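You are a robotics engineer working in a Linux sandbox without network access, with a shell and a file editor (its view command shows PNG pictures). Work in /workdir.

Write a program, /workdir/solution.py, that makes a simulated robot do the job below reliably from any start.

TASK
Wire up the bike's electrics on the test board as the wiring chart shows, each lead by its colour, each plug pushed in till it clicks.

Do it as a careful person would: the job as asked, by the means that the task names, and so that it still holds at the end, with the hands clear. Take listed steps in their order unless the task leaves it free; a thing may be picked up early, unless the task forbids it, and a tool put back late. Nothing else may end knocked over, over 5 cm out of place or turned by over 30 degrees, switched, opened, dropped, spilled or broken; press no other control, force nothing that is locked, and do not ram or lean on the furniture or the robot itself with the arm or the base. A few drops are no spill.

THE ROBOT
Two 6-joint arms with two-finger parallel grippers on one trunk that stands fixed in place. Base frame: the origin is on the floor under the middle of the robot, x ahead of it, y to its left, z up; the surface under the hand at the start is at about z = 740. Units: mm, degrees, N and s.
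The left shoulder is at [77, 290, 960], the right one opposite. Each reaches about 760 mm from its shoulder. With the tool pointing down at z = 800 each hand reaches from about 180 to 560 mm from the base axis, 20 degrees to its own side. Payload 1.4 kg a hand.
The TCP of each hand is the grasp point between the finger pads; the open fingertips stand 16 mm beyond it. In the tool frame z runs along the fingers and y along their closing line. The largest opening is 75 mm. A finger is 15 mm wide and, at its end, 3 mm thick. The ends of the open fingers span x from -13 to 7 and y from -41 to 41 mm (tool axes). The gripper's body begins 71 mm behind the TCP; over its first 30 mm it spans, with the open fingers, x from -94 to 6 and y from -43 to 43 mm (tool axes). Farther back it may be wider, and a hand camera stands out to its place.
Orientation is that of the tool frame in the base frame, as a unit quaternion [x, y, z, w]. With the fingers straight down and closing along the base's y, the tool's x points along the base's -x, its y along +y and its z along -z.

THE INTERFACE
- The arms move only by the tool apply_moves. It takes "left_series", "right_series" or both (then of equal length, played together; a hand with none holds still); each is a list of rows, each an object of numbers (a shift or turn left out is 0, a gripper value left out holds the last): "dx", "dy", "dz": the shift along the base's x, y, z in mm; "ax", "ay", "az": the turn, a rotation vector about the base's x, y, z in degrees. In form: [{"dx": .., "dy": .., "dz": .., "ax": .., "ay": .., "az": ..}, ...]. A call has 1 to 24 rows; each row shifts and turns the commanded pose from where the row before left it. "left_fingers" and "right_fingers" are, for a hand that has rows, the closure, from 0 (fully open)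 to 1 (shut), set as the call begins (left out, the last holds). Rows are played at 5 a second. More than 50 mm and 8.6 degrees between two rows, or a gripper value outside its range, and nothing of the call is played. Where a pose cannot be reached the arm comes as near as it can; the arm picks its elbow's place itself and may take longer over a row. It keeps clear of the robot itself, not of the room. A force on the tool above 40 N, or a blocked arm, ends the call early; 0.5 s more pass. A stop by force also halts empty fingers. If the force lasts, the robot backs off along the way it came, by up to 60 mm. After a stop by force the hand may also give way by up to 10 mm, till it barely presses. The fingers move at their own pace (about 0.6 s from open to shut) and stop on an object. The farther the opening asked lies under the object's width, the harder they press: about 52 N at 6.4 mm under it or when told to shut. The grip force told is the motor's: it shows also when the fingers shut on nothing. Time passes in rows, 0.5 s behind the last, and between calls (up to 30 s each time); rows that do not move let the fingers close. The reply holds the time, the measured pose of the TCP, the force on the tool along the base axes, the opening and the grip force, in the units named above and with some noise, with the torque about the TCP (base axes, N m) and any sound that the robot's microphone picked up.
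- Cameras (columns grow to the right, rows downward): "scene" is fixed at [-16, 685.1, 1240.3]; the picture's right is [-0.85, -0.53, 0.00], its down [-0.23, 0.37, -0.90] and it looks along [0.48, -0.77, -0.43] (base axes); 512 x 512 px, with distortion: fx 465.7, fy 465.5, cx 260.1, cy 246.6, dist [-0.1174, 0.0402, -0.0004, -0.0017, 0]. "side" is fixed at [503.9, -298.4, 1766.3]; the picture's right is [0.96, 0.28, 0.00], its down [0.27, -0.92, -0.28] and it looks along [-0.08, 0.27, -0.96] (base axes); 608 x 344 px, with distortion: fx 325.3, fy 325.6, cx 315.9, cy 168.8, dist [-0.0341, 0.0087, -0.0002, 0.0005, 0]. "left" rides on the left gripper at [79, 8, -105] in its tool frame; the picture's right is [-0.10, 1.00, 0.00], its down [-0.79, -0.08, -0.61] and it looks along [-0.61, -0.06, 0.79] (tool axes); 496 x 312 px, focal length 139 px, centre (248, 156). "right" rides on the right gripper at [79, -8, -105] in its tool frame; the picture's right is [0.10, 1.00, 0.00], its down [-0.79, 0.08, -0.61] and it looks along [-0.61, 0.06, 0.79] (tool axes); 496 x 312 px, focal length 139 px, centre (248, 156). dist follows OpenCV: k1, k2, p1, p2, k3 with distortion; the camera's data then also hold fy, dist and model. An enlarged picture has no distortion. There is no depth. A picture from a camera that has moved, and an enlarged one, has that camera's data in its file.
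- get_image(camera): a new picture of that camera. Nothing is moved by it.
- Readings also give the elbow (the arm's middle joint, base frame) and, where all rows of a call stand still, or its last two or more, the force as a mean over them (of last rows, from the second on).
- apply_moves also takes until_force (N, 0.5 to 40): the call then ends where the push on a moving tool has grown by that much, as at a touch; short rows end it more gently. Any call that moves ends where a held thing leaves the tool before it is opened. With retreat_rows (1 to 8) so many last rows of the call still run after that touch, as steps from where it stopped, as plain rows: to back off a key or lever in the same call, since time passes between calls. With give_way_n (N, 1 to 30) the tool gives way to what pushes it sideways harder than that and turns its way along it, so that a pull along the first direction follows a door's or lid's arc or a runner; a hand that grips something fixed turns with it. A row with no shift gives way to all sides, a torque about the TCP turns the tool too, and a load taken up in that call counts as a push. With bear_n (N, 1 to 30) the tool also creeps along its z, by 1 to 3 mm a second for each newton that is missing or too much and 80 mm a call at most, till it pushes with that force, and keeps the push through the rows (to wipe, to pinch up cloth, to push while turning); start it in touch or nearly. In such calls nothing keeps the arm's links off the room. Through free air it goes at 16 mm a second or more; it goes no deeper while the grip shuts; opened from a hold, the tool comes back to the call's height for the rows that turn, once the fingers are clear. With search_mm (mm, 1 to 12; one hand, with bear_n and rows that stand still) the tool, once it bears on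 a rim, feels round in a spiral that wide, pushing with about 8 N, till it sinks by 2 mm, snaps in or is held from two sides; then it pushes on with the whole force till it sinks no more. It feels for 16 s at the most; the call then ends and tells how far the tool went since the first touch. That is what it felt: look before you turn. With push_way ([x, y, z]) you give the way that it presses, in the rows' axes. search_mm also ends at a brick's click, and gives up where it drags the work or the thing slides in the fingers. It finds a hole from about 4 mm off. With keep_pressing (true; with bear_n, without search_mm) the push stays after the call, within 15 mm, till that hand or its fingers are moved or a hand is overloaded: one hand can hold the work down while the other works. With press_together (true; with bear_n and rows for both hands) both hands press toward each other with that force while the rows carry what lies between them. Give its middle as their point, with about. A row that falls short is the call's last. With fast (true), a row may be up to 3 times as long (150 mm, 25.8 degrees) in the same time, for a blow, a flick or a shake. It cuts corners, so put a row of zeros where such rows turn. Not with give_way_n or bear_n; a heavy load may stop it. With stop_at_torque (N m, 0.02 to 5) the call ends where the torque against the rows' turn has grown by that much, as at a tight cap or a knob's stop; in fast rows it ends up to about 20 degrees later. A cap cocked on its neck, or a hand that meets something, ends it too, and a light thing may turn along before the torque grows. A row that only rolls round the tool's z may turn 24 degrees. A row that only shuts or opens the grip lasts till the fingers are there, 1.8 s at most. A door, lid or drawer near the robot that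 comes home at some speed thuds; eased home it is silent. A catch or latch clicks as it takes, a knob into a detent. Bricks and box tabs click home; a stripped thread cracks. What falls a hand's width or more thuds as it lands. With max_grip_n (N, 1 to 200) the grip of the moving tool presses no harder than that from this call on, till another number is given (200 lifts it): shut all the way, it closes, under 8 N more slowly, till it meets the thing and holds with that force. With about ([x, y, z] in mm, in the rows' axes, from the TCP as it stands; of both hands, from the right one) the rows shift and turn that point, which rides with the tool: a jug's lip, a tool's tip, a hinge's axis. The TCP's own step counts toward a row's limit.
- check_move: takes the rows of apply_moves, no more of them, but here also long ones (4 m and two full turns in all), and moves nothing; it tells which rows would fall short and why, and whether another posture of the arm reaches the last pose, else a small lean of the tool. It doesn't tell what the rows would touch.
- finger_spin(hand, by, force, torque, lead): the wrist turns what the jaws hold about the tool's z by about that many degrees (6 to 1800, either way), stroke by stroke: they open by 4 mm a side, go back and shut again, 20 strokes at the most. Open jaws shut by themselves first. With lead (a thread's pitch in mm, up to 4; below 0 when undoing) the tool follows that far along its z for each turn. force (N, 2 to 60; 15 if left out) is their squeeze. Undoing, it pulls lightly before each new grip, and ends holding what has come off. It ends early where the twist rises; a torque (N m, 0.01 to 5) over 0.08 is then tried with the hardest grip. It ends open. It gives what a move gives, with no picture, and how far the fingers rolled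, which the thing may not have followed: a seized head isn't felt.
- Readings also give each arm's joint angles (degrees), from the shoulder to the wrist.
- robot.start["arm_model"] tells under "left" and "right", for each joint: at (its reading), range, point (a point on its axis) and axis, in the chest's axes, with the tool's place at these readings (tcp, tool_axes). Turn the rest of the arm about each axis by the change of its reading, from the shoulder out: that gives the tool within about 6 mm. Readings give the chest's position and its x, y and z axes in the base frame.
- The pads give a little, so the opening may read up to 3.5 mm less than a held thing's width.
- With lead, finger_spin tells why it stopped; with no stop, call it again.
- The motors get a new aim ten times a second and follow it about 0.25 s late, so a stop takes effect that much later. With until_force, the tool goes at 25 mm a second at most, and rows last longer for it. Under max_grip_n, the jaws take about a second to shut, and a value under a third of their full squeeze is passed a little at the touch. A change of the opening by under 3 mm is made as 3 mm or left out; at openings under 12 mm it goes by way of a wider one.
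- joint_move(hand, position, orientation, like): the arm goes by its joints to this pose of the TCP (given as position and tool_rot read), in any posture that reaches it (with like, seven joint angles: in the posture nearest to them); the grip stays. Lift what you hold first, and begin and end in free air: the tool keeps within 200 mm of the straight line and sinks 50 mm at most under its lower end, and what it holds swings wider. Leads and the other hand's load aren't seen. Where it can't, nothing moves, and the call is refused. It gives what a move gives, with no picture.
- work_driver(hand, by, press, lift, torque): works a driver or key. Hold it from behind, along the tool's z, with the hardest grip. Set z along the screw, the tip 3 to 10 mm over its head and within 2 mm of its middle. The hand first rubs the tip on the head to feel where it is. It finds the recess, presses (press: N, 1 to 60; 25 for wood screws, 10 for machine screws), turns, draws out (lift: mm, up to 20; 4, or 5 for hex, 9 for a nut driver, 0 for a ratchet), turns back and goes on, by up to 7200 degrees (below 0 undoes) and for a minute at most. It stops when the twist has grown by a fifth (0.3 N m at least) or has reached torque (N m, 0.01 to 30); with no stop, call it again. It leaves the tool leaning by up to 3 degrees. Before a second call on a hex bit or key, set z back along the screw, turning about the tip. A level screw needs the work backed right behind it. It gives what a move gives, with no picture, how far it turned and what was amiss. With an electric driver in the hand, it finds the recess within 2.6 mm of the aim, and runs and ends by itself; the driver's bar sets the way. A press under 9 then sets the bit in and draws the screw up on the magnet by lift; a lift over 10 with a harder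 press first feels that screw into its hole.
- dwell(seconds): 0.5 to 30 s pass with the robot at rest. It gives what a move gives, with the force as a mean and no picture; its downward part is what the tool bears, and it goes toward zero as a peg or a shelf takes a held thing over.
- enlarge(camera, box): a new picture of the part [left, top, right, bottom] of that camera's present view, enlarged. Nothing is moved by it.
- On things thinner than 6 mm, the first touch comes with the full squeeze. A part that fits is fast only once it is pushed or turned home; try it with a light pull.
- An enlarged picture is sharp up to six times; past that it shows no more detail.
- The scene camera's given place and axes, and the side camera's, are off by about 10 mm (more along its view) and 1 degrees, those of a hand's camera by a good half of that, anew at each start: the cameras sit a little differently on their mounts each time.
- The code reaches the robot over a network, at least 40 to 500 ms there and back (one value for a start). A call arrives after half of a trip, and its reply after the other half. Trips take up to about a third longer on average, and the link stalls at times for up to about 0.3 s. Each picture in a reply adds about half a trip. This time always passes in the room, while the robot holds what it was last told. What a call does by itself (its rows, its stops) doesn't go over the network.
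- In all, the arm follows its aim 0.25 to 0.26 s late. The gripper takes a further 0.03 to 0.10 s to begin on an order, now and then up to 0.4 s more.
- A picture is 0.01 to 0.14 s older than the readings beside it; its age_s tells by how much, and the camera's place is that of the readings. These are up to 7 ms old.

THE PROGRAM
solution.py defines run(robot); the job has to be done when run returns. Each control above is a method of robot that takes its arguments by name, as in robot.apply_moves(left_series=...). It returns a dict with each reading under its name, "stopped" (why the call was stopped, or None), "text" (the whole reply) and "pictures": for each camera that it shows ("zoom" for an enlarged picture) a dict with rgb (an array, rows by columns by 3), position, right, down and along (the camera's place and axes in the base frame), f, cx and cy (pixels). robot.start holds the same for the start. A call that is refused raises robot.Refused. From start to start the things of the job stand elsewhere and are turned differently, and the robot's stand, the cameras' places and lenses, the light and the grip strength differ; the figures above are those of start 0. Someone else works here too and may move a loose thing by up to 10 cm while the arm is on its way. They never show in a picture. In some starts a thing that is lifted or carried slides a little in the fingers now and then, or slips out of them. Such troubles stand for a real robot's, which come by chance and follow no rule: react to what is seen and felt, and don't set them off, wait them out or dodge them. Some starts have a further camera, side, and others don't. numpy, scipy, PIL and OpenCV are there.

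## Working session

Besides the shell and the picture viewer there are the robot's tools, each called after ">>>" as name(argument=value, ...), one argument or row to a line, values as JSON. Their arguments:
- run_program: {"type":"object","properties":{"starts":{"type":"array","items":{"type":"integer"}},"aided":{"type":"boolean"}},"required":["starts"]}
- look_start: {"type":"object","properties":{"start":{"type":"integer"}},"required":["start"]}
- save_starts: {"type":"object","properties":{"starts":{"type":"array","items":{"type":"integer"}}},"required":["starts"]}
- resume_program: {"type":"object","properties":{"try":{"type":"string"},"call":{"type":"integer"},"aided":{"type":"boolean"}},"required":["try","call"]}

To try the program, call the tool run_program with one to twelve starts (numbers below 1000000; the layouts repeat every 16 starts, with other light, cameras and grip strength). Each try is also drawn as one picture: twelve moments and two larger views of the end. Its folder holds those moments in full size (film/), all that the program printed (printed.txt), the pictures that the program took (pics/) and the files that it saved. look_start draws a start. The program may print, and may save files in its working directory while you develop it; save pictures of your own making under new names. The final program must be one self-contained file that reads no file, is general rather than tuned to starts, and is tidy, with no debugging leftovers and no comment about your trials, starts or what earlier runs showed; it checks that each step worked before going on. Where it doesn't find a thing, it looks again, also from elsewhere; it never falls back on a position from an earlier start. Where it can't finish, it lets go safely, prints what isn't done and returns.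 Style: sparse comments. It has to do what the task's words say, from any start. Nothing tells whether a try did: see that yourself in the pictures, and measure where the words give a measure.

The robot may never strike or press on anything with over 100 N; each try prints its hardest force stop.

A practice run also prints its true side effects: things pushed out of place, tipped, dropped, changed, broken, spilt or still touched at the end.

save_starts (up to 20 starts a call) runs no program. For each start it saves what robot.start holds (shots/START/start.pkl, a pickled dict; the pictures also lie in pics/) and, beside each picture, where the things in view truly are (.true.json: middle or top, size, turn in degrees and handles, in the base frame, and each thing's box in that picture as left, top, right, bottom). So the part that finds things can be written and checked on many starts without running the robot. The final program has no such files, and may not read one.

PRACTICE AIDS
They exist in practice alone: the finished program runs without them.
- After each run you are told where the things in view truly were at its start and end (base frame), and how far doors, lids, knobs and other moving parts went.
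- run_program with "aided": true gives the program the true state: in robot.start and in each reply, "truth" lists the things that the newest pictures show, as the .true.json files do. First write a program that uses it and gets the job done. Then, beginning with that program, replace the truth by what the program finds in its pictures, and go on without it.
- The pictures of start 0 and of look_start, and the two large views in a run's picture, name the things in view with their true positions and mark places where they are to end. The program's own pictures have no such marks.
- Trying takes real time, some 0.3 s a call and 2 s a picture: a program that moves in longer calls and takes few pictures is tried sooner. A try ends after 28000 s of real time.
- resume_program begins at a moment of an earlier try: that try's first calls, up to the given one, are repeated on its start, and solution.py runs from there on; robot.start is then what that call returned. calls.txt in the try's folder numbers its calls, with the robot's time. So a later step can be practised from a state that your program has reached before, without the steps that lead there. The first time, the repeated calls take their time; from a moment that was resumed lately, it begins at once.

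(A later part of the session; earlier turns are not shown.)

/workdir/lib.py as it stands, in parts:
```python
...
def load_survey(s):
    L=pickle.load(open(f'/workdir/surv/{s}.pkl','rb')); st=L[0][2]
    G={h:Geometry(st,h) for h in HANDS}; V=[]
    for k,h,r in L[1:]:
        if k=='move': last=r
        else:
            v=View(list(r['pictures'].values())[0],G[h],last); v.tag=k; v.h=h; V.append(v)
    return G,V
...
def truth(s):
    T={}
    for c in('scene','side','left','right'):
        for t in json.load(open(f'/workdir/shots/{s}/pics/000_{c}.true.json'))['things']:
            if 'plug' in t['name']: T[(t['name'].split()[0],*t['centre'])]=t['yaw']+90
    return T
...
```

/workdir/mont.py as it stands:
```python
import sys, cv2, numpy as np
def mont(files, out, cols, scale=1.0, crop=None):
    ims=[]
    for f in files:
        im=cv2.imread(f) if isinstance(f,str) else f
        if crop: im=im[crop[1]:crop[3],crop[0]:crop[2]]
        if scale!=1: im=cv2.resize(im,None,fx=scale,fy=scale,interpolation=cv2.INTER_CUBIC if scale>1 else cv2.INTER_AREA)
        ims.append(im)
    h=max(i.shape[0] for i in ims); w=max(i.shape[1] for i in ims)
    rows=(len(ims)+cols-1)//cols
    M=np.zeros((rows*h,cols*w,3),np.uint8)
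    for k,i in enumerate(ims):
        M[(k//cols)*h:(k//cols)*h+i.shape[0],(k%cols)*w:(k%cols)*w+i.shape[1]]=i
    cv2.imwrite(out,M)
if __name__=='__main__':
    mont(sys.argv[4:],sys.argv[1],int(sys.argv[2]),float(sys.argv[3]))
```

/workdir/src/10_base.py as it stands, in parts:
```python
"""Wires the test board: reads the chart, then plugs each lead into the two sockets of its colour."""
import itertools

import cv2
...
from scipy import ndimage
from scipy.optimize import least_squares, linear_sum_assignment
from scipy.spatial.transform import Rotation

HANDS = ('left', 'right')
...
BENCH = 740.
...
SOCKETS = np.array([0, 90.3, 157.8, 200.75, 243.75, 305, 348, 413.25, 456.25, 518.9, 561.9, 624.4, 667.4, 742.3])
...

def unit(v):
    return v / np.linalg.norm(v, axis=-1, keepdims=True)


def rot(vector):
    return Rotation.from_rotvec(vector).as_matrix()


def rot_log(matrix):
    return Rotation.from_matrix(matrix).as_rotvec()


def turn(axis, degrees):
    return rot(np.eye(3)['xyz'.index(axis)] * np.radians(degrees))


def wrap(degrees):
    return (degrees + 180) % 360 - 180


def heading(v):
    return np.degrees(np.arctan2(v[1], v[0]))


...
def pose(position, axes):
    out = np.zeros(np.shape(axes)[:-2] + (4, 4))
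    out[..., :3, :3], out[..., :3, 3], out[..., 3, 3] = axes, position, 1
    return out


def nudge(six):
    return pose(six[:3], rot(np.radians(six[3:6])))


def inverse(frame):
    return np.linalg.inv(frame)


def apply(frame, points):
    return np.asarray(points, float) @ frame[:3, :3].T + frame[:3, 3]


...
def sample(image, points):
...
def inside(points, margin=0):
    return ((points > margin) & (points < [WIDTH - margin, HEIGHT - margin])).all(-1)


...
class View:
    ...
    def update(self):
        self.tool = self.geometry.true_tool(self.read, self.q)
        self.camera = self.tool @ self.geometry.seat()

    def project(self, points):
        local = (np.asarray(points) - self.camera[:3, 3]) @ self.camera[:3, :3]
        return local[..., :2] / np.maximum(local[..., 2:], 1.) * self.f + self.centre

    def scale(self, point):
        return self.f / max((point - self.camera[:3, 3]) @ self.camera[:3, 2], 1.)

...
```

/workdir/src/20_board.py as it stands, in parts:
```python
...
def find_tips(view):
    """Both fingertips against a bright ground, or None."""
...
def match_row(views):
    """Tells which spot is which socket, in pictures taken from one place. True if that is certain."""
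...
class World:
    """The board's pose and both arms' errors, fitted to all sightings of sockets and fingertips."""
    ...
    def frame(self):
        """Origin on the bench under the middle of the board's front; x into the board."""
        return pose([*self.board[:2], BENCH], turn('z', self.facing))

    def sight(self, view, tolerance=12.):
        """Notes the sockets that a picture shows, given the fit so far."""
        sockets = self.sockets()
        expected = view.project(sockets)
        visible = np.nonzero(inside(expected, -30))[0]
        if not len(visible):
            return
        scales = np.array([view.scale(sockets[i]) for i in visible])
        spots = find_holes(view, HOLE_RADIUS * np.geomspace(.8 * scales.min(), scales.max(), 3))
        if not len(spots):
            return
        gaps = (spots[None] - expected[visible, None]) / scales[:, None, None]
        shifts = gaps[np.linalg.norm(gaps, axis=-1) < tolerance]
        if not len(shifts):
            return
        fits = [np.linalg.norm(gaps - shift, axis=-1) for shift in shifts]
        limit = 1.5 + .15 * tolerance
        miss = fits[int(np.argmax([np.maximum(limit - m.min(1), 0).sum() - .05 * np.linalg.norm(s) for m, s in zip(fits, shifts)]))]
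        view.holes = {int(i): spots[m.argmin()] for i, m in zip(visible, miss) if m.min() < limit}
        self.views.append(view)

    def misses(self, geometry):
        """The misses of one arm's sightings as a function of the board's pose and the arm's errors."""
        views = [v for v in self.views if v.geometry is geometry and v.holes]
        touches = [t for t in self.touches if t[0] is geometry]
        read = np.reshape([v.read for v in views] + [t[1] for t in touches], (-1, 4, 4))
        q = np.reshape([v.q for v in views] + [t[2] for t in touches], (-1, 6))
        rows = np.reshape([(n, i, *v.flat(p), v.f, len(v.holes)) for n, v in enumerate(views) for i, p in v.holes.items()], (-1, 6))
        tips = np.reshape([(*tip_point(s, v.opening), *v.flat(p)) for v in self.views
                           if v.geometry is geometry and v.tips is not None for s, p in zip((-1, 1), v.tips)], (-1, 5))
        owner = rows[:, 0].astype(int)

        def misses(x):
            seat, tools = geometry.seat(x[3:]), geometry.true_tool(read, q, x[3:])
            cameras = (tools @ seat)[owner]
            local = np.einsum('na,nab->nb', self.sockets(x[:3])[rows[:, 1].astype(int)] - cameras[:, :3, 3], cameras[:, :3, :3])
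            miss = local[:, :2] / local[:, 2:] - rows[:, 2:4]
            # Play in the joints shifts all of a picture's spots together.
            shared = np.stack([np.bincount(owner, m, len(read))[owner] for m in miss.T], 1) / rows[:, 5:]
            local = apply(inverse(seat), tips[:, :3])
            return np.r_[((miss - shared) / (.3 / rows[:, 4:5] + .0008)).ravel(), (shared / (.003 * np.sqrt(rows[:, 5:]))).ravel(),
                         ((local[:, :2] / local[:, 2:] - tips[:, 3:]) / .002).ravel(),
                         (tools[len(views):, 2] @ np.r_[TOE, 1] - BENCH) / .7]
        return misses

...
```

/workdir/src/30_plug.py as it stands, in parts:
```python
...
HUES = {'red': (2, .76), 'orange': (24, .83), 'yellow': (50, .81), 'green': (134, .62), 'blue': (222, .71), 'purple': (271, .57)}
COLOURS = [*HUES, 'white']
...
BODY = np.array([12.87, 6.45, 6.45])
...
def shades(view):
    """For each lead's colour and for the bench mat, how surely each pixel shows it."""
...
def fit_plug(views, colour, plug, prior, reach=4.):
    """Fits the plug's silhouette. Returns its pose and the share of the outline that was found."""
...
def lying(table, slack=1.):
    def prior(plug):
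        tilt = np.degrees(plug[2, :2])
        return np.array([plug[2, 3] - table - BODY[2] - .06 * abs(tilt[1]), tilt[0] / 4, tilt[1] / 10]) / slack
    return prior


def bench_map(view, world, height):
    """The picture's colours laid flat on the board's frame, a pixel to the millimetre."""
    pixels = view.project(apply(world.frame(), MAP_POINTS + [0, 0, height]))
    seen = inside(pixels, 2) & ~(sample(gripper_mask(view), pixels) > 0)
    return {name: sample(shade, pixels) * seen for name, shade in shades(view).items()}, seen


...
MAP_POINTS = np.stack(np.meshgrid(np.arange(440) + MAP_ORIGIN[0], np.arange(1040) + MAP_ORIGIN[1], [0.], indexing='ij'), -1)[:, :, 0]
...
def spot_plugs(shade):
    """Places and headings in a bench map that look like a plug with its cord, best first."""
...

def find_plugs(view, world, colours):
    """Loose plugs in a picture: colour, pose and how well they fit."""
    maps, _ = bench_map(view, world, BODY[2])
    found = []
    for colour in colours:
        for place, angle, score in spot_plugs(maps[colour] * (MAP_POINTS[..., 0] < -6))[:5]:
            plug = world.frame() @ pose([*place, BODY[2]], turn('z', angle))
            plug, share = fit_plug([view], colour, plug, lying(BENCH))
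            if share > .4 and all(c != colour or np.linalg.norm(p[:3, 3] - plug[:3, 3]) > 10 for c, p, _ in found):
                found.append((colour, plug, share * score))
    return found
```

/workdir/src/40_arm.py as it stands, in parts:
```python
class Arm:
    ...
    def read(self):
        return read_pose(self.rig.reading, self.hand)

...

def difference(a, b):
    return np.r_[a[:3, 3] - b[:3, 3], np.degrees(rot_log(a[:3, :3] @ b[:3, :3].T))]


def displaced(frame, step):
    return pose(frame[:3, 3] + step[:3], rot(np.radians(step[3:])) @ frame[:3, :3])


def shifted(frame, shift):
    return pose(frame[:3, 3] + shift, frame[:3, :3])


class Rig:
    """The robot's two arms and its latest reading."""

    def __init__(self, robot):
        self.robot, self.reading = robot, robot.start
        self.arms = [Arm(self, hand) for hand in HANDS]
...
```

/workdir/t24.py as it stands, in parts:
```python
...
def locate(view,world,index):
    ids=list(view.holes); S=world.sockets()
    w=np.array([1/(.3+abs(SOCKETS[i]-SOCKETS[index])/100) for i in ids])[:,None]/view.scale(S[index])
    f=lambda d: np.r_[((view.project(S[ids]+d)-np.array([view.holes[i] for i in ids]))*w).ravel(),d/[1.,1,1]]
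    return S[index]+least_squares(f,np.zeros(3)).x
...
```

View /workdir/v/a.png

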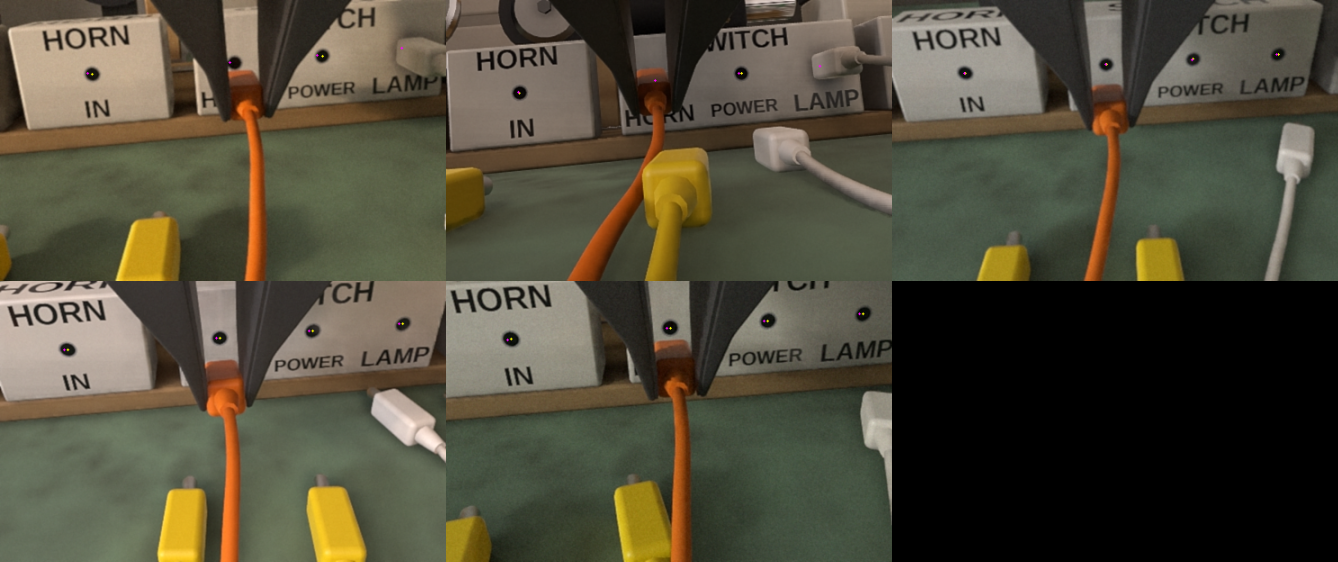

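```bash
cd /workdir && python3 - <<'EOF'
s=open('src/10_base.py').read()
s=s.replace("from scipy.optimize import least_squares, linear_sum_assignment\n","from scipy.optimize import least_squares\nfrom scipy.signal import find_peaks\n")
s=s.replace("import itertools\n","import collections\nimport copy\nimport itertools\n")
s=s.replace("""def unit(v):""","""class Trouble(Exception):
    \"\"\"A step did not work out.\"\"\"


def unit(v):""",1)
s=s.replace("""def inverse(frame):""","""def difference(a, b):
    return np.r_[a[:3, 3] - b[:3, 3], np.degrees(rot_log(a[:3, :3] @ b[:3, :3].T))]


def displaced(frame, step):
    return pose(frame[:3, 3] + step[:3], rot(np.radians(step[3:])) @ frame[:3, :3])


def shifted(frame, shift):
    return pose(frame[:3, 3] + shift, frame[:3, :3])


def distance(a, b):
    return np.linalg.norm(a[:2, 3] - b[:2, 3])


def inverse(frame):""",1)
open('src/10_base.py','w').write(s)

s=open('src/20_board.py').read()
s=s.replace('''    def sight(self, view, tolerance=12.):
        """Notes the sockets that a picture shows, given the fit so far."""
        sockets = self.sockets()
        expected = view.project(sockets)
        visible = np.nonzero(inside(expected, -30))[0]
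        if not len(visible):''','''    def sight(self, view, tolerance=12., filled=()):
        """Notes the empty sockets that a picture shows, given the fit so far."""
        sockets = self.sockets()
        expected = view.project(sockets)
        visible = [i for i in np.nonzero(inside(expected, -30))[0] if i not in filled]
        if not visible:''')
s=s.replace('''    def misses(self, geometry):''','''    def locate(self, view, socket):
        """Where a socket lies for the arm in the posture of this picture."""
        sockets, seen = self.sockets(), list(view.holes)
        if not seen:
            return sockets[socket]
        weight = 1 / (.3 + np.abs(SOCKETS[seen] - SOCKETS[socket])[:, None] / 100) / view.scale(sockets[socket])
        pixels = np.array(list(view.holes.values()))
        fit = least_squares(lambda shift: np.r_[((view.project(sockets[seen] + shift) - pixels) * weight).ravel(), shift], np.zeros(3))
        return sockets[socket] + fit.x

    def misses(self, geometry):''')
open('src/20_board.py','w').write(s)

s=open('src/30_plug.py').read()
a=s.index("def find_plugs(")
s=s[:a]+'''def showing(view, colour, plug, points):
    return sample(shades(view)[colour], view.project(apply(plug, points)))


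def colour_of(view, plug):
    body = [[x, y, z] for x in (-10, -5, 0, 5) for y in (-3, 0, 3) for z in (0, 4)]
    shares = {colour: showing(view, colour, plug, body).mean() for colour in COLOURS}
    shares['white'] = .3 * shares['white'] + .15 * (1 - showing(view, 'mat', plug, body).mean())
    best = max(shares, key=shares.get)
    return best if shares[best] > .17 else None


def tail(view, colour, plug):
    """How clearly a cord leaves the plug at its back."""
    points = [[[x, y * width, z] for y in np.linspace(-1, 1, 9)] for x, width, z in ((-22, 1, 0), (-29, 3, -1), (-35, 5, -2), (-41, 8, -3))]
    return showing(view, colour, plug, points).max(1).mean()


def settle_on(view, colour, plug, reach):
    """The plug lying near a guess, pin first, and how well it fits."""
    plug, share = fit_plug([view], colour, plug, lying(BENCH, .5), reach)
    reverse = plug @ nudge([0, 0, 0, 0, 0, 180])
    if tail(view, colour, reverse) > tail(view, colour, plug) + .3:
        plug, share = fit_plug([view], colour, reverse, lying(BENCH, .5), 2.)
    return plug, share * (colour_of(view, plug) == colour)


def find_plugs(view, world, colours):
    """Loose plugs in a picture: colour, pose and how well they fit."""
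    maps, _ = bench_map(view, world, BODY[2])
    on_mat = cv2.blur(maps['mat'], (61, 61)) > .25
    found = []
    for colour in colours:
        for place, angle, score in spot_plugs(maps[colour] * on_mat * (MAP_POINTS[..., 0] < -6))[:4]:
            plug, share = settle_on(view, colour, world.frame() @ pose([*place, BODY[2]], turn('z', angle)), 4.)
            if share > .4 and all(distance(other, plug) > 10 for _, other, _ in found):
                found.append((colour, plug, share * score))
    return found


def read_chart(view, world):
    """Each socket's colour, from the order of the wires under the chart's terminals; None if that is unclear."""
    across, up = np.meshgrid(np.arange(1.1, -1.1, -.002), np.arange(.7, -.2, -.006))
    pixels = view.project(view.camera[:3, 3] + 400 * np.stack([np.ones_like(up), across, up], -1) @ world.frame()[:3, :3].T)
    balanced = cv2.GaussianBlur(sample((view.rgb / view.geometry.white).astype(np.float32), pixels), (0, 0), .8)
    hue, saturation, value = cv2.split(cv2.cvtColor(balanced, cv2.COLOR_RGB2HSV))
    saturation = saturation * inside(pixels) * (value > .15)
    hues = np.array([own for own, _ in HUES.values()])
    pairs = np.array([pair for pair in itertools.combinations(SOCKETS, 2) if pair[1] - pair[0] > 400])
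    votes = collections.Counter()
    for row_hue, row in zip(hue, saturation):
        wires = find_peaks(row, height=.3, prominence=.2, width=(0, 14))[0]
        if not 12 <= len(wires) <= 18:
            continue
        names = np.array(list(HUES))[np.abs(wrap(row_hue[wires, None] - hues)).argmin(1)]
        for first, last in itertools.product(wires[:3], wires[-3:]):
            expected = first + (SOCKETS - pairs[:, :1]) / (pairs[:, 1:] - pairs[:, :1]) * (last - first)
            gaps = np.abs(expected[..., None] - wires) / (expected[:, -1] - expected[:, 0])[:, None, None]
            for gap in gaps[(gaps.min(-1) < .012).sum(1) == 12]:
                chart = tuple(str(names[g.argmin()]) if g.min() < .012 else 'white' for g in gap)
                votes[chart] += all(chart.count(colour) == 2 for colour in COLOURS)
    ranked = votes.most_common(2) + [(None, 0)] * 2
    return ranked[0][0] if ranked[0][1] > 2 * ranked[1][1] + 2 else None
'''
open('src/30_plug.py','w').write(s)
EOF
cat > t29.py <<'EOF'
from lib import *
import time
def calib(s):
    G,V=load_survey(s); W=World([G[h] for h in HANDS])
    for h in HANDS:
        B=[v for v in V if v.tag=='board' and v.h==h]; assert match_row(B); W.views+=B
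    W.fit()
    for v in V:
        if v.tag=='cal': v.update(); W.sight(v); W.fit()
    for h in HANDS:
        vs=[v for v in V if v.tag=='cal' and v.h==h]
        m=copy.copy(vs[0]); m.rgb=np.max([v.rgb for v in vs],0); m.holes={}; m.tips=find_tips(m)
        if m.tips is not None: W.views.append(m)
        wh=[]
        for v in V:
            if v.h==h and v.tag=='board':
                for side in(9,-9):
                    p=v.project(W.sockets()+[0,side,0]); wh+=list(sample(v.rgb,p[inside(p,5)]))
        G[h].white=np.median(wh,0)
    W.fit(30,6)
    for v in V: v.update()
    return W,V
if __name__=='__main__':
  for s in range(16):
    W,V=calib(s); pickle.dump((W,V),open(f'surv/w{s}.pkl','wb')); T=truth(s)
    t=time.time(); ch=[read_chart(v,W) for v in V if v.tag=='chart']
    out=[]
    for v in V:
        if v.tag=='top':
            F=find_plugs(v,W,COLOURS); o=[]
            for c,p,sc in F:
                m=[(np.linalg.norm(np.array(k[1:3])-p[:2,3]),a) for k,a in T.items() if k[0]==c]
                d,a=min(m) if m else (-1,heading(p[:3,0]))
                o.append(f'{c[0]}{sc*100:.0f}'+('!' if d>20 or abs(wrap(a-heading(p[:3,0])))>15 else ''))
            out.append(' '.join(o))
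    print(s,W.board.round(0),[c and ''.join(x[0] for x in c) for c in ch],out,round(time.time()-t,1))
EOF
python3 t29.py
```

```text
0 [476. -47.  -0.] ['wppowroyrbygbg', None] ['o62 o62 o34! y97 y95 g95 g86 w99 w98', 'r100 r99 r35! g87 g92 g37 b100 b97 b38 p97! p98! p42! w92 w37!'] 0.6
1 [545. -94.  -0.] ['wppowroyrbygbg', 'wppowroyrbygbg'] ['o92 o95 y94 y94 g86 g75 g42 w99 w99', 'r99 r84 r43! y59! g78 g97 b98 b97 p96 p98 p33! p38! w93 w86 w36!'] 0.6
2 [491.  -3.  -1.] ['wppowroyrbygbg', None] ['r97 r97 o95 o94 y89 y87 y39! g91 g93 g32 w95 w99', 'r99 r97 r36! g96 g91 b100 b100 b46 p93 p92 p33! w69 w74 w39!'] 0.7
3 [541. -50.  -1.] ['wppowroyrbygbg', None] ['r71 o95 o80 o39! y77 y90 y39! g96 g96 w98 w95', 'r95 r99 g98 g91 g35 b98 b100 b39 b34 p94 p94 w89'] 0.6
4 [ 482. -136.    1.] [None, 'wppowroyrbygbg'] ['o94 o94 o40! o40! y95 y94 g94 g41 w98 w96', 'r99 r98 r46! r43! y91 y63 g83 g98 g38 b97 b92 p100 p99 w97 w94'] 0.6
5 [534.   9.   1.] ['wppowroyrbygbg', 'wppowroyrbygbg'] ['r99 o74 o92 o33! o41! y94 y90 y44! y35! g97 g95 g34 w98 w97', 'r99 r99 r37! g98 g95 b99 b99 b38 p92 p91 w84'] 0.7
6 [540. -82.   1.] [None, 'wppowroyrbygbg'] ['r73 o91 o93 y95 y94 y44! g94 g53 w97 w96', 'r98 r98 r45! r53! y89 y88 g99 g99 g32 b100 b99 p97 p92 p36! w62 w88'] 0.7
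7 [530. -88.   0.] ['wppowroyrbygbg', None] ['o75 o90 o32! y94 y94 y35! y40! g96 g98 g44 w99 w99 w36!', 'r99 r78 r37! y86 g71 g64 b99 b96 b36 p97 p96 p36! w90 w88'] 0.7
8 [483.   0.  -0.] ['wppowroyrbygbg', None] ['o95 o95 y95 y93 y39! g96 g89 w98 w95 w45!', 'r96 r94 r38! g95 g94 g35 g34 b100 b100 b37 p96 p93 p39! w81 w36!'] 0.7
9 [528. -80.   2.] [None, 'wppowroyrbygbg'] ['r91 r34! o95! o91! y93! y92! y40! g99 g97 g34 w100! w99', 'r91 r99 r37! y93! y47! g97 g98 b99 b98 p99 p95 w92! w94!'] 0.8
10 [486.   3.  -0.] ['wppowroyrbygbg', 'wppowroyrbygbg'] ['r48! o96 o95 y97 y77 g96 g95 w94 w97', 'r93 r95 r43! r32! g93 g92 g33 b99 b99 b35 b42 p98 p97 p39! w62'] 0.7
11 [ 531. -150.   -0.] [None, None] ['o97 o92 y96 y93 g94 g61 w98 w96', 'r99 r99 r42! r41! y90 y89 y37! g98 g92 g33 b99 b96 p99 p98 p37! w92 w93 w33!'] 0.8
12 [533. -97.  -0.] ['wppowroyrbygbg', None] ['o95 o87 y96 y93 y40! g83 g82 w99 w99 w46!', 'r99 r98 r36! r40! y90 y90 y39! g64 g84 g40 b96 b92 p97 p92 p36! w93 w86 w42!'] 0.8
13 [529. -74.   2.] [None, 'wppowroyrbygbg'] ['o90! o92! o36! o43! y93! y92! y34! y33! g86 g85 w99! w99! w34!', 'r100 r96 y96! y95! y37! g95 g87 g34 b94 b90 p100 p98 p36! w90! w94!'] 0.7
14 [534. -85.   1.] [None, 'wppowroyrbygbg'] ['o94 o94 o38! y94 y94 g97 g93 w100 w100', 'r100 r99 r41! y91 y87 g89 g98 g39 g38 b96 b93 p99 p99 p37! w94 w93 w36!'] 0.9
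15 [484. -50.  -1.] ['wppowroyrbygbg', None] ['o98 o93 y93 y93 y44! g97 g96 w100 w100', 'r98 r98 r33! g94 g97 g33 b100 b100 p99 p97 p40! w96 w36!'] 0.8
```

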